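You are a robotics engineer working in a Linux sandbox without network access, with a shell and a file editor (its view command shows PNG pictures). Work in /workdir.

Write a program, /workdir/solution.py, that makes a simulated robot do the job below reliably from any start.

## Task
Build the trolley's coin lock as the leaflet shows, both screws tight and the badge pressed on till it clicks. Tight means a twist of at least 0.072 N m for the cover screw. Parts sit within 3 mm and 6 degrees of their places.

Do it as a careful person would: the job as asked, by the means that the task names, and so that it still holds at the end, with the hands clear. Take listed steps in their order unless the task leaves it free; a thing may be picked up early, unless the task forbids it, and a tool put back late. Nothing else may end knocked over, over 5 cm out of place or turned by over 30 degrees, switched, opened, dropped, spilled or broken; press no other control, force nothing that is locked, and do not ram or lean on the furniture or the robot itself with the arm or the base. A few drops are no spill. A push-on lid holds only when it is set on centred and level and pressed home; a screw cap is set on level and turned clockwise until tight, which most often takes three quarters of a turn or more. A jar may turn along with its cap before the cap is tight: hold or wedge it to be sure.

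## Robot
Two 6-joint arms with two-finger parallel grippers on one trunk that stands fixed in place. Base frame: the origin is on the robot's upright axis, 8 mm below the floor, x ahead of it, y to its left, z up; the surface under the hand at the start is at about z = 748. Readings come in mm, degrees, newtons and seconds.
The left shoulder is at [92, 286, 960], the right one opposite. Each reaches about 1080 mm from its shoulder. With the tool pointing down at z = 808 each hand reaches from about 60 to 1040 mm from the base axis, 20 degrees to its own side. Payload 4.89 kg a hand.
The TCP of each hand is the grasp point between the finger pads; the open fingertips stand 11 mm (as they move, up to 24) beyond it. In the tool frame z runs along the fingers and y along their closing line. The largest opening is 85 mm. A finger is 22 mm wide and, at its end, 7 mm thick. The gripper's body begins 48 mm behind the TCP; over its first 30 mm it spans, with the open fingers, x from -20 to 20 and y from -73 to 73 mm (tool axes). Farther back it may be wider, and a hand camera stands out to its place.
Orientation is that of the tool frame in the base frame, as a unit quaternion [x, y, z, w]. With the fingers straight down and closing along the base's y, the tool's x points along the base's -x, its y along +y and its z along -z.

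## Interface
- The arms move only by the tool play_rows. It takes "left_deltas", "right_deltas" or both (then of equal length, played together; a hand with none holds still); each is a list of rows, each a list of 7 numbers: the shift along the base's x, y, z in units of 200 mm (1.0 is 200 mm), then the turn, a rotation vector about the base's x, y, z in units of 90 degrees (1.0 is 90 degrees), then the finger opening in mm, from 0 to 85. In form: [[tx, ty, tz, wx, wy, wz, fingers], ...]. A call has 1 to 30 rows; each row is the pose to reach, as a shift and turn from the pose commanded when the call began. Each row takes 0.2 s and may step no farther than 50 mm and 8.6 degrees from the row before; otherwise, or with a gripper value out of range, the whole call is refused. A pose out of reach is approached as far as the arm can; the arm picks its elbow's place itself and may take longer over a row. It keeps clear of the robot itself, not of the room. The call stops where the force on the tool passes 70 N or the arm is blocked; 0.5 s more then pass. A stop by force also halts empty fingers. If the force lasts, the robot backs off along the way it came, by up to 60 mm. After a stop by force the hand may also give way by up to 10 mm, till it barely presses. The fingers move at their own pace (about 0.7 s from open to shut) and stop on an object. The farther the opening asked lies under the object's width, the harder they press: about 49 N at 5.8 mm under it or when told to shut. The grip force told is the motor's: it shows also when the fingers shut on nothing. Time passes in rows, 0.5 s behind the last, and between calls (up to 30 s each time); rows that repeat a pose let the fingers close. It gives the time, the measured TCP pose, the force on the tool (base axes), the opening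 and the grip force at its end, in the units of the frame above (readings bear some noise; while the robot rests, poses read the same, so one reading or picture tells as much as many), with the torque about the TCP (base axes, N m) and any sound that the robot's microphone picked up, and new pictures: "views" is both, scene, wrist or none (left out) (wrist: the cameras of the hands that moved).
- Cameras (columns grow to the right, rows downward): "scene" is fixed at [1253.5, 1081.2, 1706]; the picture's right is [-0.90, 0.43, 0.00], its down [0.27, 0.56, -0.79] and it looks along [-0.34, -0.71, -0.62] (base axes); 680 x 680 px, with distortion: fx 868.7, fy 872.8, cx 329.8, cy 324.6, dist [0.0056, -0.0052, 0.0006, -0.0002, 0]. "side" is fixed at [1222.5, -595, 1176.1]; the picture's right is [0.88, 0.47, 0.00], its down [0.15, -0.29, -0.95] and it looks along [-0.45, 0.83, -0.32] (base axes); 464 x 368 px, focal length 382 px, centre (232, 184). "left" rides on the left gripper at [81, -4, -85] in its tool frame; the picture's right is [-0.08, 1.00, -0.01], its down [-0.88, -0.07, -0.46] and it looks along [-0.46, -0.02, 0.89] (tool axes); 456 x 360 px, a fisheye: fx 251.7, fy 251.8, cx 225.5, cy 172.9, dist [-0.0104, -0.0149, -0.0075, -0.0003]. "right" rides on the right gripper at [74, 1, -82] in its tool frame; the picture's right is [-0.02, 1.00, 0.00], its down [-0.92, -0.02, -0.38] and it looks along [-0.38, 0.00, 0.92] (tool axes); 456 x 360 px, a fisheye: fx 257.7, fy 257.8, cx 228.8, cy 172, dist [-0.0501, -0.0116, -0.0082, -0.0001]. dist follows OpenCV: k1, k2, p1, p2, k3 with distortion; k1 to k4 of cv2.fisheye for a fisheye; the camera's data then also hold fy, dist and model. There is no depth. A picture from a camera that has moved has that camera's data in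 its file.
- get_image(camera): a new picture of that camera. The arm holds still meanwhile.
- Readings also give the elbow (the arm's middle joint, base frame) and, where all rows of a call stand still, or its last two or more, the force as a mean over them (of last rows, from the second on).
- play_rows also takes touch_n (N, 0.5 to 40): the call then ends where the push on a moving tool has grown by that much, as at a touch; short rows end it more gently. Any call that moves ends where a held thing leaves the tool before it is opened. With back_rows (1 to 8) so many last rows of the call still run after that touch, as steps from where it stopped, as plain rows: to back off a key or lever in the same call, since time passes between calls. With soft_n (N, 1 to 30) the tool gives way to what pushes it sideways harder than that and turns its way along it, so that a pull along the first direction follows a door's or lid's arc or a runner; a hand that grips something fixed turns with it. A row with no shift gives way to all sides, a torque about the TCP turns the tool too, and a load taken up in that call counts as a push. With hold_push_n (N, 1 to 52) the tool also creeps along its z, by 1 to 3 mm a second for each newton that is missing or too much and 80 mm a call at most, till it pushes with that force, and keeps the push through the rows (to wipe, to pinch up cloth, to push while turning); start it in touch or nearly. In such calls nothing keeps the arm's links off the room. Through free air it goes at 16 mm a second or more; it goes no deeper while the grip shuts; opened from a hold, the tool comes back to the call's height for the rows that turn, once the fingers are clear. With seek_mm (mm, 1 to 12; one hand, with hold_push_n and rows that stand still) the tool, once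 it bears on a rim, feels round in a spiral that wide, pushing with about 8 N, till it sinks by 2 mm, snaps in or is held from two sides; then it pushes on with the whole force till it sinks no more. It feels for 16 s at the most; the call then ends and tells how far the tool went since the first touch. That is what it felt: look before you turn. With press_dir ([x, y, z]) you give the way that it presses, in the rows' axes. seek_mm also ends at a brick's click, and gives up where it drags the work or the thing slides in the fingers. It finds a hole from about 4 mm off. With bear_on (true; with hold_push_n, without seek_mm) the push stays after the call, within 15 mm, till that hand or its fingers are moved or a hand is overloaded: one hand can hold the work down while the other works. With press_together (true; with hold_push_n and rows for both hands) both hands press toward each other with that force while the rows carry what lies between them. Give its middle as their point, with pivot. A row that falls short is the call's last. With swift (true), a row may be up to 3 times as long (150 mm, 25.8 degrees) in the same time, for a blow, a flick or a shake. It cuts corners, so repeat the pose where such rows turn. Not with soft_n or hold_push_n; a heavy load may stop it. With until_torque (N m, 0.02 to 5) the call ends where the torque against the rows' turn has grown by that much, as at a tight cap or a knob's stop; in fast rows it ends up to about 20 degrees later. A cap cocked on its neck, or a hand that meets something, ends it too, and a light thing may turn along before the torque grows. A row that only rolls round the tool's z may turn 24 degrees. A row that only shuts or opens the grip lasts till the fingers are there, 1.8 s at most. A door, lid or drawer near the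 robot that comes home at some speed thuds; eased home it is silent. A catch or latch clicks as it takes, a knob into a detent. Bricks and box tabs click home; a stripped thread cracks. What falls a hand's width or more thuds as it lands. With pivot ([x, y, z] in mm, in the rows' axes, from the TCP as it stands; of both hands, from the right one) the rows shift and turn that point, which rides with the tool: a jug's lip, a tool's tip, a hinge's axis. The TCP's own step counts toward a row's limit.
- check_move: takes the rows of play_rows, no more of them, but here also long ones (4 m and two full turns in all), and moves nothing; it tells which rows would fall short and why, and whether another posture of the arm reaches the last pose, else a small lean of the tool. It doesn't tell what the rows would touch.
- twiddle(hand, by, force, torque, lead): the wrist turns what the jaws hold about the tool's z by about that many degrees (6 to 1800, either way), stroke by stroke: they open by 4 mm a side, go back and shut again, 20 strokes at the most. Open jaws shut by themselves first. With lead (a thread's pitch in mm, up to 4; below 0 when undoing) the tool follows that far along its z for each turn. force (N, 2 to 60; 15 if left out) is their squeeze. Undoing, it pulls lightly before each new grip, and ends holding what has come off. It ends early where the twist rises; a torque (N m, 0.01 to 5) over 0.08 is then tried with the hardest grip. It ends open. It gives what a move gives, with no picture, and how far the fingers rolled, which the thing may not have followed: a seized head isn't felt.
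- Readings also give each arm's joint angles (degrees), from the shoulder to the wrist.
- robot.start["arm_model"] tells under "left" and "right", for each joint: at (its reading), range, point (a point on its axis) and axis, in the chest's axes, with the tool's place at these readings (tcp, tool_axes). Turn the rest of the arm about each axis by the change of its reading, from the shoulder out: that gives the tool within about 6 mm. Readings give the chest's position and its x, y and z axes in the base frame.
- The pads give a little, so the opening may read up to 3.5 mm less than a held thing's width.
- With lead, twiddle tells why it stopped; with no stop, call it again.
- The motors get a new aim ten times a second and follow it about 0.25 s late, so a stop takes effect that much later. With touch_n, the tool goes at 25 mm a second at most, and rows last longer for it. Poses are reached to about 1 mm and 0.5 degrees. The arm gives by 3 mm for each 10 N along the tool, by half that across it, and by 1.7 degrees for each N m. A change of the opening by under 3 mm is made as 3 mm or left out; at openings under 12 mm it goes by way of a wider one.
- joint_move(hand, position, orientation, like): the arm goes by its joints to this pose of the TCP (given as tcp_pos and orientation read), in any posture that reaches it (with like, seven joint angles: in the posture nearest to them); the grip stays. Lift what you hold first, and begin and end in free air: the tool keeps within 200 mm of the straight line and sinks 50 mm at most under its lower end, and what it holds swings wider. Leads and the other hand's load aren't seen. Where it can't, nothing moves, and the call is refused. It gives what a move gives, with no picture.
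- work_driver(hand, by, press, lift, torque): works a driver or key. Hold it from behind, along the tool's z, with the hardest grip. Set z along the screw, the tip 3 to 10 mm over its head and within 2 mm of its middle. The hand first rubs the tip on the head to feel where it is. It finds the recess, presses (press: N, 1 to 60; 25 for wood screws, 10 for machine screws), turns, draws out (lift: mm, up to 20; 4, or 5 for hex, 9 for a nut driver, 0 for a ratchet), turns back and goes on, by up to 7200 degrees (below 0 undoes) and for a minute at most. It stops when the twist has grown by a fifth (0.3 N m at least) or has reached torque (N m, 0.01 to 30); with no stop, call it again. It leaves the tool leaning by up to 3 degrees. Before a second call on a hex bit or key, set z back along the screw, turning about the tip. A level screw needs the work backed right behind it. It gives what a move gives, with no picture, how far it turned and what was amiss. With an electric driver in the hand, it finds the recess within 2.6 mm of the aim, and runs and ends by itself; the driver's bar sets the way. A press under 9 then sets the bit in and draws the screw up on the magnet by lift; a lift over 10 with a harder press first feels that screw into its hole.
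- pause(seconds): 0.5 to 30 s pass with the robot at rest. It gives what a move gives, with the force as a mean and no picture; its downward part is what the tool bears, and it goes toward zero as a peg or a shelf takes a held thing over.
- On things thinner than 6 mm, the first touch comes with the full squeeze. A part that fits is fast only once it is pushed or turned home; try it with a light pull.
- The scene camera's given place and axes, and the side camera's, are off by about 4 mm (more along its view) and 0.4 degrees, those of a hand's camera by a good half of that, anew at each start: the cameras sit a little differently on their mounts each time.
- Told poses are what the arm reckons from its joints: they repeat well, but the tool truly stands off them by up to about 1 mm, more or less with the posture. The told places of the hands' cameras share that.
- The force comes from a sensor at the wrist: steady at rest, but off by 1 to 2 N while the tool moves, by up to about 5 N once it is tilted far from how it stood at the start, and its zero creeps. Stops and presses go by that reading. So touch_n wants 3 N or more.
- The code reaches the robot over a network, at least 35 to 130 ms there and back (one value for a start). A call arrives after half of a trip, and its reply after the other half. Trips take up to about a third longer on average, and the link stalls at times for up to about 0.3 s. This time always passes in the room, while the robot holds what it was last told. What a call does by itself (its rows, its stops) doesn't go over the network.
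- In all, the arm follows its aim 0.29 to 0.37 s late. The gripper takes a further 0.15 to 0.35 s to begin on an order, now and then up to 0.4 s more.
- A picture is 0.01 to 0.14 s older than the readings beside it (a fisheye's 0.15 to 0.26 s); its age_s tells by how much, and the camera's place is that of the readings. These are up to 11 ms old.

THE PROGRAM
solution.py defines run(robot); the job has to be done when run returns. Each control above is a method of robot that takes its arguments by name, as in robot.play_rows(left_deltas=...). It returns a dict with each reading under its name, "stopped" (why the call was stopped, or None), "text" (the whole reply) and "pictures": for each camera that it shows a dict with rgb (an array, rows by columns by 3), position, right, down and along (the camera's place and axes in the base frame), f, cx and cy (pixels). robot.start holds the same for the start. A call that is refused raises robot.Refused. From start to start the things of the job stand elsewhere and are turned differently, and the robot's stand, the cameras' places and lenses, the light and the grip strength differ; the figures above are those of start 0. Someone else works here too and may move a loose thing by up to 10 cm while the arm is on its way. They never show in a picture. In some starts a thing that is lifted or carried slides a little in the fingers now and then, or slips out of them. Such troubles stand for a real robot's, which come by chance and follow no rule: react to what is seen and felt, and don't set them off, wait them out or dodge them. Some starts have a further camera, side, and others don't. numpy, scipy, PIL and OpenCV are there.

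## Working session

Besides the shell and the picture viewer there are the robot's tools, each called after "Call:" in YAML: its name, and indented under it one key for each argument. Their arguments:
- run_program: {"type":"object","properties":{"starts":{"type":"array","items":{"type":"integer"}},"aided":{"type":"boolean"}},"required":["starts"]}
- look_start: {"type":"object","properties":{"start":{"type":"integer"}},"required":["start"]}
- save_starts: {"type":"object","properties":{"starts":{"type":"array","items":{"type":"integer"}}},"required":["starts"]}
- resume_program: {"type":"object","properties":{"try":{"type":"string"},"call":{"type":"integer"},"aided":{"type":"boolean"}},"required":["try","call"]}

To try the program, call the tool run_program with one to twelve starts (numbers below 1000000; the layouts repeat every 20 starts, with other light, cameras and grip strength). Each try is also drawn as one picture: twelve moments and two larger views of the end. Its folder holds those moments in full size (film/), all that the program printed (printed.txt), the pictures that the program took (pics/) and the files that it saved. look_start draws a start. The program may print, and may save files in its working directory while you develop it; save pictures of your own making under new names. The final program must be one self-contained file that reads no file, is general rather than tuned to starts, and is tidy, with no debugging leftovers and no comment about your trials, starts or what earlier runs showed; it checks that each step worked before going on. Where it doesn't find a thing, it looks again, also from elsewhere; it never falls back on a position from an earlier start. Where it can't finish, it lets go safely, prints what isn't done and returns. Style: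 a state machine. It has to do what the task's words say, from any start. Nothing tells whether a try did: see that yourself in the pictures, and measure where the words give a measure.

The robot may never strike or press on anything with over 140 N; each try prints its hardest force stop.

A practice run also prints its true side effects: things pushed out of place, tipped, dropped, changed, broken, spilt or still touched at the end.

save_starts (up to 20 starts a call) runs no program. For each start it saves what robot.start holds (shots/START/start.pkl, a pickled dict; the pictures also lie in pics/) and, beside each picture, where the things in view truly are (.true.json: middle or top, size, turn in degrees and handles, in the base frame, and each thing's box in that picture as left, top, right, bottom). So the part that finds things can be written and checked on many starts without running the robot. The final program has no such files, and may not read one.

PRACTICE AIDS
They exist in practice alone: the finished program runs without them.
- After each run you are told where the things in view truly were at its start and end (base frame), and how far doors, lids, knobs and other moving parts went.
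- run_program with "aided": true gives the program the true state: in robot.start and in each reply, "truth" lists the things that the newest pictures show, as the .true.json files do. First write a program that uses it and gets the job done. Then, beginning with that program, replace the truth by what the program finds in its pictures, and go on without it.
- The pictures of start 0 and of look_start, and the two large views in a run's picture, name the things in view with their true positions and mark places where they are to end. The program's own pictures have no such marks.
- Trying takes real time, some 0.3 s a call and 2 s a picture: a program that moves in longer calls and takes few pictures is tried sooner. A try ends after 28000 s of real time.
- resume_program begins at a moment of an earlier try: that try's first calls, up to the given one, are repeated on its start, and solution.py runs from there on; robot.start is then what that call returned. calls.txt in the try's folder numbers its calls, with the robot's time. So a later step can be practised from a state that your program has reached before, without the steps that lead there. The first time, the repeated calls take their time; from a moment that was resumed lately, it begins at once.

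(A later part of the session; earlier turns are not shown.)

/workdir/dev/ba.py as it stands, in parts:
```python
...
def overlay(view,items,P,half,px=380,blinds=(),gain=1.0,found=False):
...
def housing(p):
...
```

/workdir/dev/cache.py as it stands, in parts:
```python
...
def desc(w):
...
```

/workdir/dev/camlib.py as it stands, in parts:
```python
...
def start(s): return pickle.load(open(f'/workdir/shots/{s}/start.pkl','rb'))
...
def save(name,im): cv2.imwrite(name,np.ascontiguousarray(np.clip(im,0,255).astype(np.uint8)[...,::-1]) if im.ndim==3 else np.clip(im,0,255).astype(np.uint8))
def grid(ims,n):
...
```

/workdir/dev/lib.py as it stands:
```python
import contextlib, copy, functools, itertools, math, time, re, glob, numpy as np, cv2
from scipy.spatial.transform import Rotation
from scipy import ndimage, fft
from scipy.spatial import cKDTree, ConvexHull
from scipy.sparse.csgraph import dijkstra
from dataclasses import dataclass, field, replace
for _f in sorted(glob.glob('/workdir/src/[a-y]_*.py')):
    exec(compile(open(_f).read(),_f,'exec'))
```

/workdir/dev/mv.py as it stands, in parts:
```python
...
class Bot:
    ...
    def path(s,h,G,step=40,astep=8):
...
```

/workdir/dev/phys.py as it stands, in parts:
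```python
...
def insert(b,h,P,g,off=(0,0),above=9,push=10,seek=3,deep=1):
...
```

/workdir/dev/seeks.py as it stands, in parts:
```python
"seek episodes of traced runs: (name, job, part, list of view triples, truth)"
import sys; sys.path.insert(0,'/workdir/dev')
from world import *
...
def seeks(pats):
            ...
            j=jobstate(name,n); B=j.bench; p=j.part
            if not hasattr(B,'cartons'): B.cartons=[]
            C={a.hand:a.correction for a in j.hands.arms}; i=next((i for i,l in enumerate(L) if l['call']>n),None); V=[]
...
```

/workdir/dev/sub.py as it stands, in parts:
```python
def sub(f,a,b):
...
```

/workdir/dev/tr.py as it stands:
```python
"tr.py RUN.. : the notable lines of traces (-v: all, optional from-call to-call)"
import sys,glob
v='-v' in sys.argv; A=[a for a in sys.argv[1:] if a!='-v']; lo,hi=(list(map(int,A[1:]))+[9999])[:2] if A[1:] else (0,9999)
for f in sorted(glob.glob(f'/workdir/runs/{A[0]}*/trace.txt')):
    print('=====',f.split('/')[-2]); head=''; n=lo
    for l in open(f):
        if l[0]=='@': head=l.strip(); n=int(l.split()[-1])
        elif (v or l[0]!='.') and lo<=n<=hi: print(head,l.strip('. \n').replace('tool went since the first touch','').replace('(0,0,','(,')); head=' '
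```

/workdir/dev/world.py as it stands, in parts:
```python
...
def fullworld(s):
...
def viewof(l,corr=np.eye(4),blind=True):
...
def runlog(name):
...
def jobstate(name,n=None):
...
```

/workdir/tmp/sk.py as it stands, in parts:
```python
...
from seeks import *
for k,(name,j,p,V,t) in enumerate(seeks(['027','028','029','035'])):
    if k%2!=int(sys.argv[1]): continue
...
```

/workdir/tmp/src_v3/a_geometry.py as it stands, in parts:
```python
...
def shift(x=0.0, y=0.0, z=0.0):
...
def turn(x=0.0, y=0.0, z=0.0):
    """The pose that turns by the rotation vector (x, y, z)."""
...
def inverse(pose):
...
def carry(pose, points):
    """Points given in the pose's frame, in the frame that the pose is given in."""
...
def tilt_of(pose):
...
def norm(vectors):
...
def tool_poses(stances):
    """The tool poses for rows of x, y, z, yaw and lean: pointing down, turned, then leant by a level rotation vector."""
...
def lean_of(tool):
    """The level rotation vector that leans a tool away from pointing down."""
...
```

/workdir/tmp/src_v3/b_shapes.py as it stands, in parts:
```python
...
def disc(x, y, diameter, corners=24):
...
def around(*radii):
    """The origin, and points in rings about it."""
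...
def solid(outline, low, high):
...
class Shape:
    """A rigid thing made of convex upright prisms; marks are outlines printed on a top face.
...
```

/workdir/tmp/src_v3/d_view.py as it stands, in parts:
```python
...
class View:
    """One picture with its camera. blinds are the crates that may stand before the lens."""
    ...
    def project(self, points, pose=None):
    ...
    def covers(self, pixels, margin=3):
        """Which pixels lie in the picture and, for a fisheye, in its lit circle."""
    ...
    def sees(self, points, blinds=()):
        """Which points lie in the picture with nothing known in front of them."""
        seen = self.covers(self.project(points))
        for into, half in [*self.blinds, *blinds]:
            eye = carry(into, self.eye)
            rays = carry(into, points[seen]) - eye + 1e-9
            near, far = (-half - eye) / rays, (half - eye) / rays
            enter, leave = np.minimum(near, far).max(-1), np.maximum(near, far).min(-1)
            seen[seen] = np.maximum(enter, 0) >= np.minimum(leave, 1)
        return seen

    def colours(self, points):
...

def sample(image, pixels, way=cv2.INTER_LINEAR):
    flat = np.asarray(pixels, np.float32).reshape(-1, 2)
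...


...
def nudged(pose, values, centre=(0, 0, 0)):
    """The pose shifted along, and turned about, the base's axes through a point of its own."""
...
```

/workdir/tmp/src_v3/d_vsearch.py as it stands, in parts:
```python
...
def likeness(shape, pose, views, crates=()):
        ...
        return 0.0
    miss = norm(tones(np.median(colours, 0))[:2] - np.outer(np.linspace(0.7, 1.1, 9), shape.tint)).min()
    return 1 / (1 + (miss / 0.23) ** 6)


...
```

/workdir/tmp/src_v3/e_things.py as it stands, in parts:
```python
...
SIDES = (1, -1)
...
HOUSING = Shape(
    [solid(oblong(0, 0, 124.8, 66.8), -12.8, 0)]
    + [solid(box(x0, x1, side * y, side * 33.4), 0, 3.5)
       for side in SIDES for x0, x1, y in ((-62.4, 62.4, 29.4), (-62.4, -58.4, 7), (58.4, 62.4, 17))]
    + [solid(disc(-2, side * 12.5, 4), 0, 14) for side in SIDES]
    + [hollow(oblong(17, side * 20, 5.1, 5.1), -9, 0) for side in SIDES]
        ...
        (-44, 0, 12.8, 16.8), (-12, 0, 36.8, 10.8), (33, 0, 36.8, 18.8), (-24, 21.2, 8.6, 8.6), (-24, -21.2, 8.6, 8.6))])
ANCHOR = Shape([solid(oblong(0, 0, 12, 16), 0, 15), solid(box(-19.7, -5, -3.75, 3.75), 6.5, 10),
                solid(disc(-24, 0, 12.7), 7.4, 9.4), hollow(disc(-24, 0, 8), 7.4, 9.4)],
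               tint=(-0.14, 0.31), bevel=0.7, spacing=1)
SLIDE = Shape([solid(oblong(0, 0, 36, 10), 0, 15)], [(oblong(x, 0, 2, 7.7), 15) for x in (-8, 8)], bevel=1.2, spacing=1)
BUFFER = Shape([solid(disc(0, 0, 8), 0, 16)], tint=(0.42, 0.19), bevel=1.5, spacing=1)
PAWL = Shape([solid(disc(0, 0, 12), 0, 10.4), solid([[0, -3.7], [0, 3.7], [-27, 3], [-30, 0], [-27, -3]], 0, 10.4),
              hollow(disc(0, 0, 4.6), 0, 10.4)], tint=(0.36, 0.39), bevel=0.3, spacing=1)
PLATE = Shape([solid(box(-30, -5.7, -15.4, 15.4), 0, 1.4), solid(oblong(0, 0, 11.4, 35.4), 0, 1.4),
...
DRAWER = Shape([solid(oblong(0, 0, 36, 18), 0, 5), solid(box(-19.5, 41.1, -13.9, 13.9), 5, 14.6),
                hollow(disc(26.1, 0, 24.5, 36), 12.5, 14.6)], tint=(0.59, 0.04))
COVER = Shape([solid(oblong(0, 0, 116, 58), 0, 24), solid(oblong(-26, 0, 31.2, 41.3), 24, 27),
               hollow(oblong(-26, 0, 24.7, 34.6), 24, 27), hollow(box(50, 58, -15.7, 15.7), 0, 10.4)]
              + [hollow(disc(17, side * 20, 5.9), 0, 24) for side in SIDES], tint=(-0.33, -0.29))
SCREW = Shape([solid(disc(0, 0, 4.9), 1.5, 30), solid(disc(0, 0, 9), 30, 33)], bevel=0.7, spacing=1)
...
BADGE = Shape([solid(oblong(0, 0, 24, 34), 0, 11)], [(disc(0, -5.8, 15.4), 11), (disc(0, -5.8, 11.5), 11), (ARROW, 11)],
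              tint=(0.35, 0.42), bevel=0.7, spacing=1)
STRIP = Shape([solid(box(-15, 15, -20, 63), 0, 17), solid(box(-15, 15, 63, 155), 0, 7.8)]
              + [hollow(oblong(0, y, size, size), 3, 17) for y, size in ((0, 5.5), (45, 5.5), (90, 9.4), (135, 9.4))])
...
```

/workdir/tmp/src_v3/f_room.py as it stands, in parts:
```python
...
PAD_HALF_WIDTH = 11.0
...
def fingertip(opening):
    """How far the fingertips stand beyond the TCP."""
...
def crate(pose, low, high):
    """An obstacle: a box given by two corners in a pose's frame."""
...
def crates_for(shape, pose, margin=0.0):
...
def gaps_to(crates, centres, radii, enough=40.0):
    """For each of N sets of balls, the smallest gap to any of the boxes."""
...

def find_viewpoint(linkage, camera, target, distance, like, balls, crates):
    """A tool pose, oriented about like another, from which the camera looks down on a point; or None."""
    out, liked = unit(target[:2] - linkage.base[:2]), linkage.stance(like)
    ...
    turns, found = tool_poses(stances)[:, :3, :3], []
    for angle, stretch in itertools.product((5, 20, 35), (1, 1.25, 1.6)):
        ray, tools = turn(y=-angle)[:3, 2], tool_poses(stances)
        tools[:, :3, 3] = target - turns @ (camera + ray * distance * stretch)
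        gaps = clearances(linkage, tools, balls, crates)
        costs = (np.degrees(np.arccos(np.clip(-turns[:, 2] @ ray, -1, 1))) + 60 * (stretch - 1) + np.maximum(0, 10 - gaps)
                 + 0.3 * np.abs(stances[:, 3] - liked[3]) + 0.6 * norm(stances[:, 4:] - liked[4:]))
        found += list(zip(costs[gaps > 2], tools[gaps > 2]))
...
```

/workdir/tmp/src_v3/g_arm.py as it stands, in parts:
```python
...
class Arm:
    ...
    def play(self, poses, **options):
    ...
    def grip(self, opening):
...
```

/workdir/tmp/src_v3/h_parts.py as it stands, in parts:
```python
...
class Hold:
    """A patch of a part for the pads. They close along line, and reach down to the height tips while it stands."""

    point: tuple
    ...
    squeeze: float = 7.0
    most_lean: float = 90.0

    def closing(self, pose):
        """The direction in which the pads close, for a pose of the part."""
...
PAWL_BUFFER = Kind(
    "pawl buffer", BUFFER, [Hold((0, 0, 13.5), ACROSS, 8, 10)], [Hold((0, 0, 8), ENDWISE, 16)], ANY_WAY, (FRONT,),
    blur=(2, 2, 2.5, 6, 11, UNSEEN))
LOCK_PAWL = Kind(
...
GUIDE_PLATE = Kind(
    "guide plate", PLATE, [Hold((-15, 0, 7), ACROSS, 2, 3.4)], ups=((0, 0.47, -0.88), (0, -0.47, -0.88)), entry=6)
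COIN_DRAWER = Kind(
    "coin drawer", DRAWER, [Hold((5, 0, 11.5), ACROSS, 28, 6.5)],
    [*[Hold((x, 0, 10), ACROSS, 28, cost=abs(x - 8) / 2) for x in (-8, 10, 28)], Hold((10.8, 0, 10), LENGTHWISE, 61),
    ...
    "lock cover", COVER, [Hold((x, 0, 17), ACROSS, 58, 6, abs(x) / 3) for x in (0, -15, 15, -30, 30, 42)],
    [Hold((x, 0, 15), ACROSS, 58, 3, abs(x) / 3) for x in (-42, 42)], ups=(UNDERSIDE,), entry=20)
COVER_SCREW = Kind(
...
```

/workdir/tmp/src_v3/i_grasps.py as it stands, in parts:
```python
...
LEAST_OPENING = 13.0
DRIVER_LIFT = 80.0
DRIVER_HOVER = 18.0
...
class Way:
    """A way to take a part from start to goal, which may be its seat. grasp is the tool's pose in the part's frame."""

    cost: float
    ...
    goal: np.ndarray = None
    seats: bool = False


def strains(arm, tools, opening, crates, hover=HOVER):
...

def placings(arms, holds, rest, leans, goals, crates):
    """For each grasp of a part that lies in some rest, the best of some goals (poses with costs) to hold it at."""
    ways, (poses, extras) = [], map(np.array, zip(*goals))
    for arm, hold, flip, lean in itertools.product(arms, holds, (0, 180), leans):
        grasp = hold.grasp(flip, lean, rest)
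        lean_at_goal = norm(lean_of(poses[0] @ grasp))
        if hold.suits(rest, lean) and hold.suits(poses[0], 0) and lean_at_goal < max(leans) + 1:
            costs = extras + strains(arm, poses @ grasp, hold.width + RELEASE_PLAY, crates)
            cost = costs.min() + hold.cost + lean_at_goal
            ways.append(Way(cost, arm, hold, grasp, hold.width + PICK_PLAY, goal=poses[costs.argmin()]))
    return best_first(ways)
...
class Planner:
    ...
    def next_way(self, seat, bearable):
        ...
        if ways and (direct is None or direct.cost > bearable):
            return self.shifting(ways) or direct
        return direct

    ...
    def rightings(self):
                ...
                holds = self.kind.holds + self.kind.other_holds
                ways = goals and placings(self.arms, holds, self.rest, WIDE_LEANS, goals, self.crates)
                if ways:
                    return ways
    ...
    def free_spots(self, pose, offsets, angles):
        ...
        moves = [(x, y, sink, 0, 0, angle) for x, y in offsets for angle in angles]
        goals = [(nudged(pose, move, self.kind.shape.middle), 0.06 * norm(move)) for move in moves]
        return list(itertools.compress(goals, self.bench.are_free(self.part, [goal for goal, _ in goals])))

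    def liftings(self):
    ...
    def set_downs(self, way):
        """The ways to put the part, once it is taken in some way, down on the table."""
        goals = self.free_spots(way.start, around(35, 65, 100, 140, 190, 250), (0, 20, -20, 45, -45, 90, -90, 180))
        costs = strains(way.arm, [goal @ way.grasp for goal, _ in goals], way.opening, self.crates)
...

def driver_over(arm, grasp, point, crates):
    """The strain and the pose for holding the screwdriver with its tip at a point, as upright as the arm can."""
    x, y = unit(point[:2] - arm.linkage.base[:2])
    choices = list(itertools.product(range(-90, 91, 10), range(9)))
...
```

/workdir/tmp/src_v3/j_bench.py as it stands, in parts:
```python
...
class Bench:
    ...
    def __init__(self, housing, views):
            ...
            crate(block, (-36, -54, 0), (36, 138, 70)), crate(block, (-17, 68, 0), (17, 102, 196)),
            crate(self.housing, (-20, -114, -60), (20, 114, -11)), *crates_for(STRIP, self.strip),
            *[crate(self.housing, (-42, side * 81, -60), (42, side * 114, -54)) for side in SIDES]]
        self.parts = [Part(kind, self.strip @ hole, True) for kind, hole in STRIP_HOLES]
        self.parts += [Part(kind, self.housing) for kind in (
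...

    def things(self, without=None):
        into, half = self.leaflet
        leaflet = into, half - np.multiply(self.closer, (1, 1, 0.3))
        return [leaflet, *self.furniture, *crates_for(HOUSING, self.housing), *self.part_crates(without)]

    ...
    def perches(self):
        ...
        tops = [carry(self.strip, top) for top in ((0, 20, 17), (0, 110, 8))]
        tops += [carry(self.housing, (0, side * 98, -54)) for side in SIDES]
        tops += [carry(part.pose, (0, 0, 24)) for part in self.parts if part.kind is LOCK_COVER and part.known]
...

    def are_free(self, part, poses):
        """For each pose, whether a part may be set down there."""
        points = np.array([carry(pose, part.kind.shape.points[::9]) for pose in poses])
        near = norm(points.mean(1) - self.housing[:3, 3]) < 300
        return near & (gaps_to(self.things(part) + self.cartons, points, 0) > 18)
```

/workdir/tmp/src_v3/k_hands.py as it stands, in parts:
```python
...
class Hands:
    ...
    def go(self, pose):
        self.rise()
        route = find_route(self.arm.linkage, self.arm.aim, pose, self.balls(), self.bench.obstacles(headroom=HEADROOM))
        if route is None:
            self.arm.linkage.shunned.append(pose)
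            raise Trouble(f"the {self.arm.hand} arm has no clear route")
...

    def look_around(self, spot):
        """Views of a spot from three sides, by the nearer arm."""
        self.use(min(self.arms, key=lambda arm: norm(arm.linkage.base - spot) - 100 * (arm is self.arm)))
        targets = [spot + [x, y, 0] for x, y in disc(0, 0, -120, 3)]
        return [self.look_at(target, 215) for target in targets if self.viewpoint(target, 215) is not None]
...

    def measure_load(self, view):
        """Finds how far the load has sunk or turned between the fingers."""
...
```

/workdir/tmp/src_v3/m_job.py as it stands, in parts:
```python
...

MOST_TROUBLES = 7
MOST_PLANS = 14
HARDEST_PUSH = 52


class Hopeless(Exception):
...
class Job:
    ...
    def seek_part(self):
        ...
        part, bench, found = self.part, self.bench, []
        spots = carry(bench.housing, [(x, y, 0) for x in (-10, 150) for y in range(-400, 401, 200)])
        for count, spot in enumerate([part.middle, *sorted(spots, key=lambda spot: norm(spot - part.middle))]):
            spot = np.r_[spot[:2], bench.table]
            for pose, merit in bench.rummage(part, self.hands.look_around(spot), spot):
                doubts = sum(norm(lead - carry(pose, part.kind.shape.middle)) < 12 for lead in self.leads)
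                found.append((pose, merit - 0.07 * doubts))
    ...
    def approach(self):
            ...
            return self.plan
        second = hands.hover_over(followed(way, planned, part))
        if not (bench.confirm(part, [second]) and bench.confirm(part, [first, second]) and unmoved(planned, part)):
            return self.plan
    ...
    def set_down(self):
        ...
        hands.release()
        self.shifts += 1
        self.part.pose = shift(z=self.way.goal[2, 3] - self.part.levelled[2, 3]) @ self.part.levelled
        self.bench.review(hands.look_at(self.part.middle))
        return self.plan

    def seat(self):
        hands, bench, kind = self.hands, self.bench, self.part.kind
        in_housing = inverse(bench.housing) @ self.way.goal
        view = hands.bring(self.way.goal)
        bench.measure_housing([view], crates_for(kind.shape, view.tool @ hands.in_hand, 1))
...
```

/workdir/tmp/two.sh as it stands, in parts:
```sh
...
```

```bash
cd /workdir && cat > tmp/e.py <<'E'
import sys; sys.path.insert(0,'/workdir/dev')
from sub import sub
sub('dev/seeks.py',"            if not hasattr(B,'cartons')","            if p is None: continue\n            if not hasattr(B,'cartons')")
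f='src/e_things.py'
for a,b in (("(-0.14, 0.31)","(-0.27, 0.35)"),("(0.42, 0.19)","(0.62, 0.26)"),("(0.36, 0.39)","(0.47, 0.45)"),("(0.59, 0.04)","(0.61, 0.04)"),("(-0.33, -0.29)","(-0.38, -0.33)"),("(0.35, 0.42)","(0.41, 0.48)")): sub(f,'tint='+a,'tint='+b)
sub('src/d_vsearch.py','np.linspace(0.7, 1.1, 9)','np.linspace(0.6, 1.2, 9)')
E
cat dev/sub.py; python tmp/e.py; sed -i "s/\['027','028','029','035'\]/['027','028_start75','029','035']/" tmp/sk.py; sh tmp/two.sh tmp/sk.py
```

```text
def sub(f,a,b):
    f='/workdir/'+f; s=open(f).read(); assert s.count(a)==1,(f,a,s.count(a)); open(f,'w').write(s.replace(a,b))
027_66@164 pawl lost [-14. -13.  47.] at [-19. -15.  10.] t 71 0.74/0.49 0.72/0.58 0.00/0.46 13s
029_67@294 screw lost [ 17. -21.   9.] at [  5. -17.  29.] t 78 0.00/0.62 2s
029_70@192 plate lost [15. 65. 45.] at [ 54. 150. -55.] t 0 0.85/0.48 7s
029_72@91 slide lost [ 110. -236.   21.] at [ 114. -243.  -52.] t 0 0.79/0.50 1s
029_81@281 plate lost [ -16. -203.  -55.] at [ -11. -278.  -55.] t 0 0.85/0.48 4s
029_84@211 drawer lost [ 34. -52.  32.] at [  13. -201.  -53.] t 0 0.86/0.48 6s
029_88@68 slide lost [179. 321. -53.] at [214. 379. -53.] t 0 0.81/0.48 1s
035_103@131 buffer lost [107. 200.  23.] at [110. 194. -49.] t 90 0.64/0.45 0.66/0.32 0.68/0.43 5s
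035_106@346 coin badge no truth
035_109@195 drawer lost [ 57. -38.  35.] at [  76. -103.  -52.] t 0 0.87/0.52 5s
028_75@138 buffer lost [39. 84. 35.] at [ 14.  29. -56.] t 90 0.00/0.66 0.00/0.38 4s
029_67@350 screw lost [ 17. -20.  17.] at [ 58. -71. -57.] t 85 0.62/0.52 2s
029_70@286 screw lost [109. 155.   2.] at [109. 155. -40.] t 0 0.68/0.40 0.61/0.50 0.64/0.39 7s
029_81@209 pawl lost [   5. -108.   12.] at [   5. -133.  -55.] t 0 0.84/0.54 4s
029_84@135 pawl lost [ 113. -118.  -13.] at [ 112. -119.  -54.] t 0 0.82/0.43 3s
029_85@295 screw lost [ 17. -20.  17.] at [-72. -57. -57.] t 85 0.70/0.41 2s
035_102@50 anchor lost [ -12. -157.   23.] at [  13. -259.  -54.] t 13 0.65/0.61 6s
035_105@71 slide lost [-28. -35.  40.] at [-36. -57. -54.] t 0 0.72/0.44 0.70/0.52 0.68/0.54 7s
035_108@101 buffer lost [-26.  20.  -4.] at [-21.  21.   3.] t 73 0.66/0.55 0.57/0.50 0.64/0.56 6s
```

```bash
cd /workdir && cat > tmp/t.py <<'E'
import sys; sys.path.insert(0,'/workdir/dev')
from seeks import *
name,j,p,V,t=next(seeks(['035_start105'])); B=j.bench; H=B.housing
L=runlog('035_start105'); C={a.hand:a.correction for a in j.hands.arms}
vs=[viewof(l,C[l['cam']]) for l in L]
ang=[(np.degrees(np.arctan2(norm((v.eye-H[:3,3])[:2]),v.eye[2]-H[2,3]+30)),i,carry(inverse(H),v.eye).round()) for i,v in enumerate(vs) if v.sees(carry(H,[(0,60,-30),(0,-60,-30)])).any()]
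ang.sort(key=lambda a:-a[0]); print(ang[:8])
TUBE=Shape([solid(disc(0,0,32),-82,82)],spacing=3)
ims=[overlay(vs[i],[(TUBE,H@shift(0,0,-29)@turn(x=90)),(HOUSING,H)],carry(H,(0,-20,-30)),110,px=440) for _,i,_ in ang[:6]]
save('tmp/a.png',grid(ims,3))
E
python tmp/t.py
```

```text
[(np.float64(56.485279214626594), 15, array([-453., -519.,  427.])), (np.float64(52.955594756376435), 9, array([-366., -484.,  428.])), (np.float64(50.53435692799489), 10, array([-219., -457.,  387.])), (np.float64(48.689879958008845), 1, array([-338., -228.,  328.])), (np.float64(48.490157959840786), 48, array([ -87., -188.,  153.])), (np.float64(48.03645141115434), 63, array([ -86., -185.,  154.])), (np.float64(44.69372757759246), 8, array([-311.,  332.,  430.])), (np.float64(42.706568976369795), 0, array([-251.,  264.,  365.]))]
```

View /workdir/tmp/a.png

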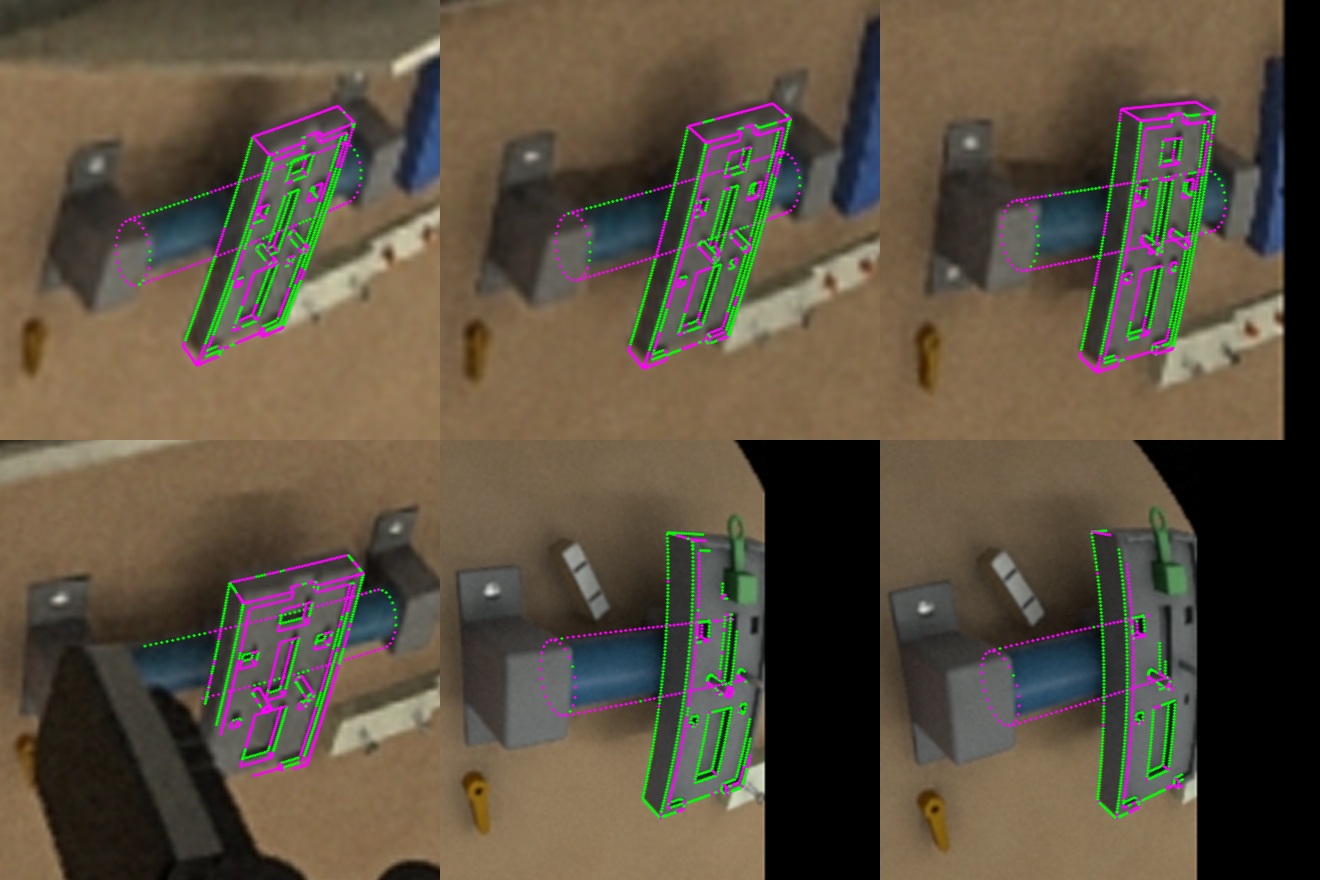

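```bash
cd /workdir && cat >> tmp/t.py <<'E'
near=[v for v in vs[16:] if norm(v.eye-H[:3,3])<300][:25]
for D in (26,27,28,29,30):
    TUBE=Shape([solid(disc(0,0,D,48),-82,82)],spacing=3); T,su=fit(TUBE,H@shift(0,0,-30)@turn(x=90),near,(2,.01,3,.01,.01,.01),blinds=crates_for(HOUSING,H,2)); print(D,(inverse(H)@T)[:3,3].round(1),round(su,2))
ims=[]
for s in (0,4,7,3):
    st=start(s)
    for c in ('side',):
        if c in st['pictures']:
            v=View(st['pictures'][c]); W=fullworld(s); v.rgb=(255*(v.rgb/255.)**.6).astype(np.uint8); ims.append(overlay(v,[],carry(W['housing'],(0,0,-30)),130,px=330))
for i in (48,1): 
    v=vs[i]; v.rgb=(255*(v.rgb/255.)**.5).astype(np.uint8); ims.append(overlay(v,[],carry(H,(0,-20,-30)),60,px=330))
save('tmp/a.png',grid(ims[-4:],4))
E
python tmp/t.py | tail -5
```

```text
26 [ -1.5   0.2 -25.2] 0.42
27 [ -1.1   0.2 -26.4] 0.51
28 [ -0.7   0.1 -29.6] 0.56
29 [ -0.4   0.1 -30.3] 0.47
30 [  0.1  -0.  -26.9] 0.36
```

View /workdir/tmp/a.png

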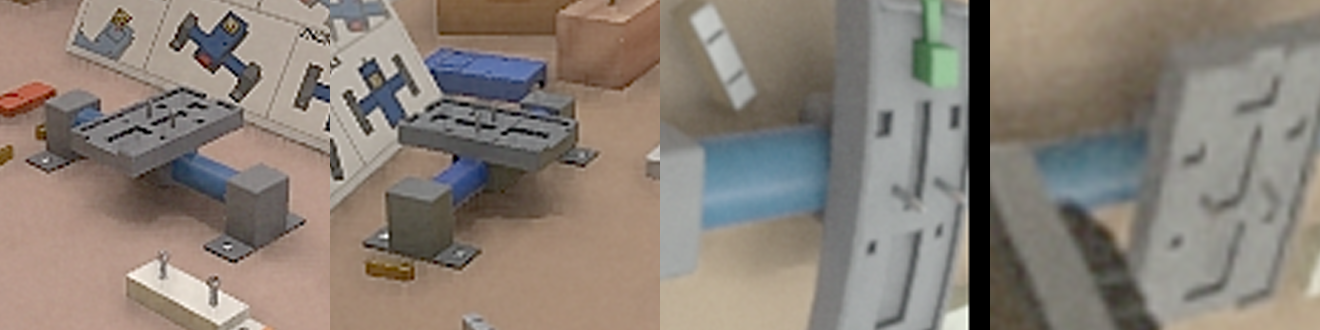

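```bash
cd /workdir; cat > tmp/t.py <<'E'
import sys; sys.path.insert(0,'/workdir/dev')
from cache import *
np.set_printoptions(precision=0,suppress=True)
for name,ns in [(('035_start108',(148,166)),('035_start106',(363,372,400,417,440)))[int(sys.argv[1])]]:
  for n in ns:
    j=jobstate(name,n); B=j.bench; p=j.part; P=Planner(j.hands.arms,B,p); t=time.time(); B.closer=0
    R=P.rightings() if p.tipped else P.seatings(B.housing@j.steps[0][1]); D=pickings(R,P.starts,P.crates); Ls=P.liftings()
    print(name,n,'at',carry(inverse(B.housing),p.middle),'tilt',round(tilt_of(p.pose)),'z',(inverse(B.housing)@p.pose)[:3,2]*10,'rightings',len(R),[f'{w.arm.hand[0]}{w.cost:.0f}>{norm(lean_of(w.goal@w.grasp)):.0f}' for w in R[:14]],'direct',[desc(w) for w in D[:3]],'lift',[(round(w.cost),len(P.set_downs(w))) for w in Ls[:6]])
    w=P.best_way(B.housing@j.steps[0][1],25+10*j.shifts); print('   ->',w and (desc(w),carry(inverse(B.housing)@w.goal,p.kind.shape.middle),round(tilt_of(w.goal))),f'{time.time()-t:.0f}s')
E
sh tmp/two.sh; python dev/tr.py 035_start106 -v 346 446 | grep -v 'housing 0' | cut -c1-150
```

```text
035_start108 148 at [-21.  21.   4.] tilt 102 z [-10.  -0.  -2.] rightings 4 ['l30>24', 'l31>24', 'r41>24', 'r41>24'] direct [] lift [(45, 65), (45, 79), (45, 15), (45, 15)]
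   -> ('L235/24>24', array([-80., -59., -56.]), 90) 4s
035_start108 166 at [-80. -59. -56.] tilt 90 z [-9.  5. -0.] rightings 4 ['l27>24', 'l27>24', 'r28>24', 'r28>24'] direct [] lift [(5, 88), (5, 94), (11, 83), (11, 95), (11, 96), (11, 86)]
   -> ('L188/0>0', array([-80., -59., -56.]), 90) 6s
035_start106 363 at [ 75. 143. -55.] tilt 179 z [  0.   0. -10.] rightings 4 ['l30>24', 'l31>24', 'l36>30', 'l37>30'] direct [] lift [(40, 66), (40, 80), (45, 66), (45, 80), (46, 81), (46, 69)]
   -> ('L125/12>12', array([-153.,  246.,  -54.]), 180) 8s
035_start106 372 at [ 75. 143. -55.] tilt 179 z [  0.   0. -10.] rightings 4 ['l30>24', 'l31>24', 'l36>30', 'l37>30'] direct [] lift [(38, 67), (38, 81), (40, 63), (40, 79), (45, 64), (45, 80)]
   -> ('L228/18>18', array([ 69.,  43., -55.]), 180) 8s
035_start106 400 at [ 71.  44. -55.] tilt 180 z [ -0.  -0. -10.] rightings 4 ['l34>24', 'l34>24', 'l40>30', 'l41>30'] direct [] lift [(18, 73), (18, 83), (22, 71), (22, 83), (25, 75), (25, 83)]
   -> ('L85/6>6', array([163., 210., -55.]), 180) 8s
035_start106 417 at [163. 210. -55.] tilt 180 z [ -0.  -0. -10.] rightings 4 ['l29>24', 'l29>24', 'l35>30', 'l35>30'] direct [] lift [(20, 31), (20, 24), (22, 29), (22, 31), (23, 25), (23, 19)]
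   -> ('L216/12>12', array([ 71.,  44., -55.]), 180) 7s
035_start106 440 at [ 72.  44. -55.] tilt 180 z [ -0.  -0. -10.] rightings 4 ['l34>24', 'l34>24', 'l41>30', 'l42>30'] direct [] lift [(17, 76), (17, 87), (21, 85), (21, 74), (24, 87), (24, 80)]
   -> ('L202/6>6', array([ 72.,  44., -55.]), 180) 9s
===== 035_start106
@seek_part badge 346 rummage [88, 89, 90] 0.73@[851 232 749]/179 0.67@[850 232 749]/179 0.67@[851 232 749]/179
@approach badge 363 take left cost 125 [ 851  232  769 -160   -4   11] (0, 0, 7) w 56.3/34 F 0.0 closer 0
  TROUBLE the coin badge wasn't gripped
@approach badge 372 miss 382 (0,0.4,-1.9) (0.3,-1.1,4.3)
  take left cost 228 [ 851  232  770 -154   -8   16] (0, 0, 7) w 33.9/34 F 20.6 closer 0
@set_down badge 383 #99 load 0.82  (-0.1,-0.1,-1.4)(0,-3.1,0.8) true(-1.6,-0.2,1.0)y25t179
  lower (0.2,-0.3,0.1) F (0.2,0.1,1.3)
@approach badge 400 miss 408 (-0.2,0.4,-1.6) (-1.2,-0.3,5.1)
  take left cost 85 [ 855  135  769 -134   -4    4] (0, 0, 7) w 33.9/34 F 21.1 closer 0
@set_down badge 409 #107 load 0.77  (0.2,0.1,0.1)(-0.1,-2.0,0.1) true(0.8,-0.3,0.8)y-50t180
  lower (-0.1,-0.1,0.1) F (-0.5,-0.5,1.5)
@approach badge 417 miss 427 (0.4,0,-1.8) (-1.6,-0.9,4.3)
  take left cost 216 [935 303 769  92 -12   0] (0, 0, 7) w 33.9/34 F 21.2 closer 0
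@set_down badge 428 #111 load 0.46  (,-0.9)(0,-1.2,-0.7) true(0.5,-0.5,-0.7)y-47t179
  lower (0.2,-0.1,1.0) F (-0.6,-0.5,1.9)
@plan badge 446 TROUBLE the coin badge couldn't be brought to its place
@finish badge 446 END calls 447 pics 117 t 1052 real 1227
```

```bash
cd /workdir && cat > tmp/e.py <<'E'
import sys; sys.path.insert(0,'/workdir/dev')
from sub import sub
f='src/d_view.py'
sub(f,'''        seen = self.covers(self.project(points))
        for into, half in [*self.blinds, *blinds]:
            eye = carry(into, self.eye)
            rays = carry(into, points[seen]) - eye + 1e-9
            near, far = (-half - eye) / rays, (half - eye) / rays
            enter, leave = np.minimum(near, far).max(-1), np.maximum(near, far).min(-1)
            seen[seen] = np.maximum(enter, 0) >= np.minimum(leave, 1)
        return seen
''','''        seen = self.covers(self.project(points))
        seen[seen] = ~hidden_by([*self.blinds, *blinds], self.eye, points[seen])
        return seen
''')
sub(f,'''def sample(image,''','''def hidden_by(crates, eyes, points):
    """Which lines of sight pass through a crate."""
    hidden = np.zeros(np.broadcast(eyes, points).shape[:-1], bool)
    for into, half in crates:
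        eye = carry(into, eyes)
        rays = carry(into, points) - eye + 1e-9
        near, far = (-half - eye) / rays, (half - eye) / rays
        hidden |= np.maximum(np.minimum(near, far).max(-1), 0) < np.minimum(np.maximum(near, far).min(-1), 1)
    return hidden


def sample(image,''')
f='src/f_room.py'
sub(f,'''def find_viewpoint(linkage, camera, target, distance, like, balls, crates):
    """A tool pose, oriented about like another, from which the camera looks down on a point; or None."""''',
'''def find_viewpoint(linkage, camera, target, distance, like, balls, crates, blinds):
    """A tool pose, oriented about like another, from which the camera looks past the blinds at a point; or None."""''')
sub(f,'''    for angle, stretch in itertools.product((5, 20, 35), (1, 1.25, 1.6)):
        ray, tools = turn(y=-angle)[:3, 2], tool_poses(stances)
''','''    for angles, stretch in itertools.product([(0, -5), (0, -20), (0, -35), (38, -18), (-38, -18)], (1, 1.25, 1.6)):
        ray, tools = turn(*angles)[:3, 2], tool_poses(stances)
''')
sub(f,'''        costs = (np.degrees''','''        hidden = hidden_by(blinds, (tools[:, :3, 3] + turns @ camera)[:, None], target + np.insert(around(9), 2, 2, 1))
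        costs = (np.degrees''')
sub(f,'''0.6 * norm(stances[:, 4:] - liked[4:]))''','''0.6 * norm(stances[:, 4:] - liked[4:]) + 120 * hidden.mean(1))''')
f='src/j_bench.py'
sub(f,'''            crate(self.housing, (-20, -114, -60), (20, 114, -11)), *crates_for(STRIP, self.strip),
            *[crate(self.housing, (-42, side * 81, -60), (42, side * 114, -54)) for side in SIDES]]
''','''            *crates_for(STRIP, self.strip)]
''')
sub(f,'''    def things(self, without=None):
''','''    def rig(self):
        """Crates round the housing and the piece of the trolley's handle that bears it."""
        return crates_for(HOUSING, self.housing) + [crate(self.housing, *corners) for corners in HANDLE]

    def things(self, without=None):
''')
sub(f,'''*self.furniture, *crates_for(HOUSING, self.housing), *self''','''*self.furniture, *self.rig(), *self''')
sub(f,'''    def are_free(self, part, poses):
        """For each pose, whether a part may be set down there."""
        points = np.array([carry(pose, part.kind.shape.points[::9]) for pose in poses])
        near = norm(points.mean(1) - self.housing[:3, 3]) < 300
        return near & (gaps_to(self.things(part) + self.cartons, points, 0) > 18)''','''    def room_for(self, part, poses, heights=(0, 25, 50)):
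        """For each pose of a part, how far it is from all that stands beside it or overhangs it."""
        points = np.array([carry(pose, part.kind.shape.points[::9]) for pose in poses])
        return gaps_to(self.things(part) + self.cartons, np.concatenate([points + (0, 0, z) for z in heights], 1), 0)''')
sub(f,'''        tops += [carry(self.housing, (0, side * 98, -54)) for side in SIDES]''','''        tops += [carry(self.housing, (0, side * 98, z)) for side in SIDES for z in (-56, -11)]''')
sub('src/e_things.py','''ANCHOR = Shape(''','''HANDLE = [((-14, -82, -44), (14, 82, -16)), ((-22, -24, -48), (22, 24, -12)),
          *[((-x, side * 81, -60), (x, side * 114, z)) for side in SIDES for x, z in ((20, -11), (42, -55))]]
ANCHOR = Shape(''')
f='src/h_parts.py'
sub(f,'''ANY_WAY, (FRONT,),
    blur=(2, 2, 2.5, 6, 11, UNSEEN))''','''ANY_WAY, (FRONT,),
    sway=4, blur=(2, 2, 2.5, 4, 11, UNSEEN))''')
sub(f,'''[Hold((-15, 0, 7), ACROSS, 2, 3.4)], ups=((0, 0.47, -0.88), (0, -0.47, -0.88)), entry=6)''',
'''[Hold((-15, 0, 7), ACROSS, 2, 3.4)],
    [Hold((-12, side * 9, 1), LENGTHWISE, 35.7, LOWEST_TIPS, cost=80, squeeze=3) for side in SIDES],
    ups=[(0, side * y, z) for side in SIDES for y, z in ((0.47, -0.88), (0.85, 0.53))], entry=6)''')
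sub(f,'''ups=(UNDERSIDE,), entry=20)''','''ups=(FRONT, UNDERSIDE), entry=20)''')
f='src/i_grasps.py'
sub(f,'''    """A way to take a part from start to goal, which may be its seat. grasp is the tool's pose in the part's frame."""
''','''    """A way to carry or drag a part from start to goal, which may be its seat. grasp is the tool's pose in the part's frame."""
''')
sub(f,'''    seats: bool = False
''','''    seats: bool = False
    drags: bool = False
''')
sub(f,'''def placings(arms, holds, rest, leans, goals, crates):
    """For each grasp of a part that lies in some rest, the best of some goals (poses with costs) to hold it at."""
    ways, (poses, extras) = [], map(np.array, zip(*goals))
    for arm, hold, flip, lean in itertools.product(arms, holds, (0, 180), leans):
        grasp = hold.grasp(flip, lean, rest)
        lean_at_goal = norm(lean_of(poses[0] @ grasp))
        if hold.suits(rest, lean) and hold.suits(poses[0], 0) and lean_at_goal < max(leans) + 1:
            costs = extras + strains(arm, poses @ grasp, hold.width + RELEASE_PLAY, crates)
            cost = costs.min() + hold.cost + lean_at_goal
''','''def placings(arms, holds, rest, leans, goals, crates, ground=-np.inf):
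    """For each grasp of a part that lies in some rest, the best of some goals (poses with costs) to hold it at.

    Where the pads would there reach down to the ground, they take the part a little farther up.
    """
    ways, (poses, extras) = [], map(np.array, zip(*goals))
    for arm, hold, flip, lean in itertools.product(arms, holds, (0, 180), leans):
        tool = poses[0] @ hold.grasp(flip, lean, rest)
        lean_at_goal = norm(lean_of(tool))
        tips = carry(tool, [(side * PAD_HALF_WIDTH, 0, fingertip(hold.width)) for side in SIDES])
        rise = max(0, ground + LOWEST_TIPS - tips[:, 2].min())
        if hold.suits(rest, lean) and hold.suits(poses[0], 0) and lean_at_goal < max(leans) + 1 and rise <= hold.slack:
            grasp = inverse(poses[0]) @ shift(z=rise) @ tool
            costs = extras + strains(arm, poses @ grasp, hold.width + RELEASE_PLAY, crates)
            cost = costs.min() + hold.cost + lean_at_goal
''')
sub('src/h_parts.py','''    """A patch of a part for the pads. They close along line, and reach down to the height tips while it stands."""
''','''    """A patch of a part for the pads, which may be off its point by slack.

    They close along line, and reach down to the height tips while the part stands.
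    """
''')
sub('src/h_parts.py','''    most_lean: float = 90.0
''','''    most_lean: float = 90.0
    slack: float = 6.0
''')
sub('src/h_parts.py','''[Hold((0, 0, 13.5), ACROSS, 8, 10)]''','''[Hold((0, 0, 13.5), ACROSS, 8, 10, slack=3.5)]''')
sub(f,'''placings(self.arms, holds, self.rest, WIDE_LEANS, goals, self.crates)
                if ways''','''placings(self.arms, holds, self.rest, WIDE_LEANS, goals, self.crates, self.bench.table)
                if ways''')
sub(f,'''        goals = [(nudged(pose, move, self.kind.shape.middle), 0.06 * norm(move)) for move in moves]
        return list(itertools.compress(goals, self.bench.are_free(self.part, [goal for goal, _ in goals])))
''','''        goals = [nudged(pose, move, self.kind.shape.middle) for move in moves]
        return [(goal, 0.06 * norm(move) + 0.3 * (40 - room))
                for goal, move, room in zip(goals, moves, self.bench.room_for(self.part, goals))
                if room > 18 and norm((goal - self.bench.housing)[:3, 3]) < 320]
''')
sub(f,'''(0, 20, -20, 45, -45, 90, -90, 180))''','''(20, -20, *range(-135, 181, 45)))''')
sub(f,'''            return self.shifting(ways) or direct
''','''            return self.shifting(ways) or direct or self.dragging()
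''')
sub(f,'''

def driver_over(''','''
    def dragging(self):
        """A way to draw the part out into the open with the shut fingertips on its top, or None."""
        points = carry(self.pose, self.kind.shape.points)
        tops = points[points[:, 2] > points[:, 2].max() - 2.5]
        middle = np.r_[tops[:, :2].mean(0), tops[:, 2].max()]
        ends = tops[[*tops[:, :2].argmin(0), *tops[:, :2].argmax(0)]]
        holds = [Hold(point, ACROSS, 0, point[2] - 0.01, 2 * norm(point - middle)) for point in [middle, *(middle + ends) / 2]]
        choices = list(itertools.product(holds, range(0, 360, 20), range(-60, 61, 10)))
        tools = np.array([hold.grasp(yaw, lean) for hold, yaw, lean in choices])
        found = []
        for arm in self.arms:
            at_start = strains(arm, tools, 0, self.crates, DRAG_HOVER) + [hold.cost + abs(lean) for hold, _, lean in choices]
            fit_ones = np.argsort(at_start)[:min(80, np.isfinite(at_start).sum())]
            for pull in around(30, 55, 85)[1:]:
                moves = [shift(*pull * part) for part in np.linspace(0, 1, 6)]
                gaps = self.bench.room_for(self.part, moves @ self.pose, [0])
                if len(fit_ones) and gaps.min() > min(gaps[0], 1) - 1:
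                    costs = at_start[fit_ones] + strains(arm, moves[-1] @ tools[fit_ones], 0, self.crates)
                    for move in moves[1:-1]:
                        costs += 0.1 * strains(arm, move @ tools[fit_ones], 0, self.crates, DRAG_HOVER)
                    best, goal = fit_ones[costs.argmin()], moves[-1] @ self.pose
                    cost = costs.min() + 0.2 * norm(pull) - 2 * self.bench.room_for(self.part, [goal])[0]
                    hold = replace(choices[best][0], point=carry(inverse(self.pose), choices[best][0].point))
                    found.append(Way(cost, arm, hold, inverse(self.pose) @ tools[best], 0, self.pose, goal, drags=True))
        return next(iter(best_first(found)), None)


def driver_over(''')
sub(f,'''DRIVER_LIFT = 80.0''','''DRAG_HOVER = 6.0
DRIVER_LIFT = 80.0''')
f='src/k_hands.py'
sub(f,'''self.balls(), self.bench.obstacles(headroom=HEADROOM))

    def look_at''','''self.balls(), self.bench.obstacles(headroom=HEADROOM), self.bench.rig())

    def look_at''')
sub(f,'''    def look_around(self, spot):''','''    def look_around(self, spot, radius):''')
sub(f,'''disc(0, 0, -120, 3)''','''disc(0, 0, -2 * radius, 3)''')
sub(f,'''    def measure_load(self, view):''','''    def drag(self, part, way):
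        """Reaches in over a part from the way's goal, bears lightly on its top and draws it out."""
        arm, start, end = self.arm, way.start @ way.grasp, way.goal @ way.grasp
        arm.grip(0)
        self.go(shift(z=HOVER) @ end)
        self.hover = arm.aim[2, 3]
        arm.move(shift(z=DRAG_HOVER) @ end, step=12)
        arm.feel(shift(z=DRAG_HOVER) @ start, 7, step=4)
        arm.feel(shift(z=-DRAG_HOVER) @ start)
        pull = (end - arm.aim)[:2, 3]
        arm.play([shift(*pull * min(k / 24, 1)) @ arm.aim for k in range(1, 27)], hold_push_n=4, press_dir=[0, 0, -1])
        part.pose = way.goal
        self.rise()

    def measure_load(self, view):''')
f='src/m_job.py'
sub(f,'''MOST_PLANS = 14''','''MOST_PLANS = 30''')
sub(f,'''MOST_TROUBLES = 7''','''MOST_TROUBLES = 10''')
sub(f,'''        spots = carry(bench.housing, [(x, y, 0) for x in (-10, 150) for y in range(-400, 401, 200)])
        for count, spot in enumerate([part.middle, *sorted(spots, key=lambda spot: norm(spot - part.middle))]):
            spot = np.r_[spot[:2], bench.table]
            for pose, merit in bench.rummage(part, self.hands.look_around(spot), spot):
''','''        patches = [(part.middle, 60), *[(carry(bench.housing, (x, y, 0)), radius) for x, y, radius in PATCHES]]
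        for count, (spot, radius) in enumerate(sorted(patches, key=lambda patch: norm(patch[0] - part.middle))):
            spot = np.r_[spot[:2], bench.table]
            for pose, merit in bench.rummage(part, self.hands.look_around(spot, radius), spot):
''')
sub(f,'''HARDEST_PUSH = 52
''','''HARDEST_PUSH = 52
PATCHES = [(-45, 0, 15), (45, 0, 15), (150, 0, 60), *[(x, y, 60) for x in (-10, 150) for y in (-400, -200, 200, 400)]]
''')
sub(f,'''        second = hands.hover_over(followed(way, planned, part))
''','''        if way.drags:
            hands.drag(part, followed(way, planned, part))
            return self.look_again
        second = hands.hover_over(followed(way, planned, part))
''')
sub(f,'''        self.shifts += 1
        self.part.pose = shift(z=self.way.goal[2, 3] - self.part.levelled[2, 3]) @ self.part.levelled
        self.bench.review(hands.look_at(self.part.middle))
''','''        self.part.pose = shift(z=self.way.goal[2, 3] - self.part.levelled[2, 3]) @ self.part.levelled
        return self.look_again

    def look_again(self):
        """Sees where a shifted part has come to rest."""
        self.shifts += 1
        self.bench.review(self.hands.look_at(self.part.middle))
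''')
E
python tmp/e.py && cat tmp/sv.py && sh tmp/two.sh tmp/sv.py | cut -c1-120 | tail -4
```

```text
import sys; sys.path.insert(0,'/workdir/dev')
from cache import *
import lib
_f=Sweep.find; M=[]
def ff(s,sh,*a,**k): r=_f(s,sh,*a,**k); M.append((sh,r)); return r
Sweep.find=ff
for s in sorted(starts())[int(sys.argv[1])::2]:
    V,H,C=get(s); W=trueworld(s,H); t=time.time(); M.clear()
    try: B=Bench(H,V)
    except Trouble as e: print(s,e); continue
    out=[]
    for p in B.parts:
        sh=p.kind.shape; T=min([T for n,_,T in W['parts'] if n==p.kind.name],key=lambda T:norm(carry(T,sh.middle)-p.middle))
        d=norm((carry(T,sh.middle)-p.middle)[:2]); a=0 if len(p.kind.turns)>2 else wrap(yaw_of(T)-yaw_of(p.pose),360/len(p.kind.turns))
        if not p.known or d>4 or abs(a)>6: out.append(f'{p.kind.name}:'+(f'{d:.0f},{a:.0f}' if p.known else 'MISS'))
    print(s,*out,'min %.2f'%min(r[0][1] if r else 0 for _,r in M),f'{time.time()-t:.0f}s',end='; ')
    class P(pickle.Pickler):
        def persistent_id(s,o): return next((k for k,v in vars(lib).items() if v is o),None) if isinstance(o,(Kind,Shape)) else None
    P(open(f'/workdir/tmp/bench{s}.pkl','wb')).dump(B)
40 min 0.71 23s; 42 min 0.62 23s; 44 min 0.51 22s; 46 min 0.63 22s; 48 min 0.70 21s; 50 min 0.61 23s; 52 min 0.41 22s; 5
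```

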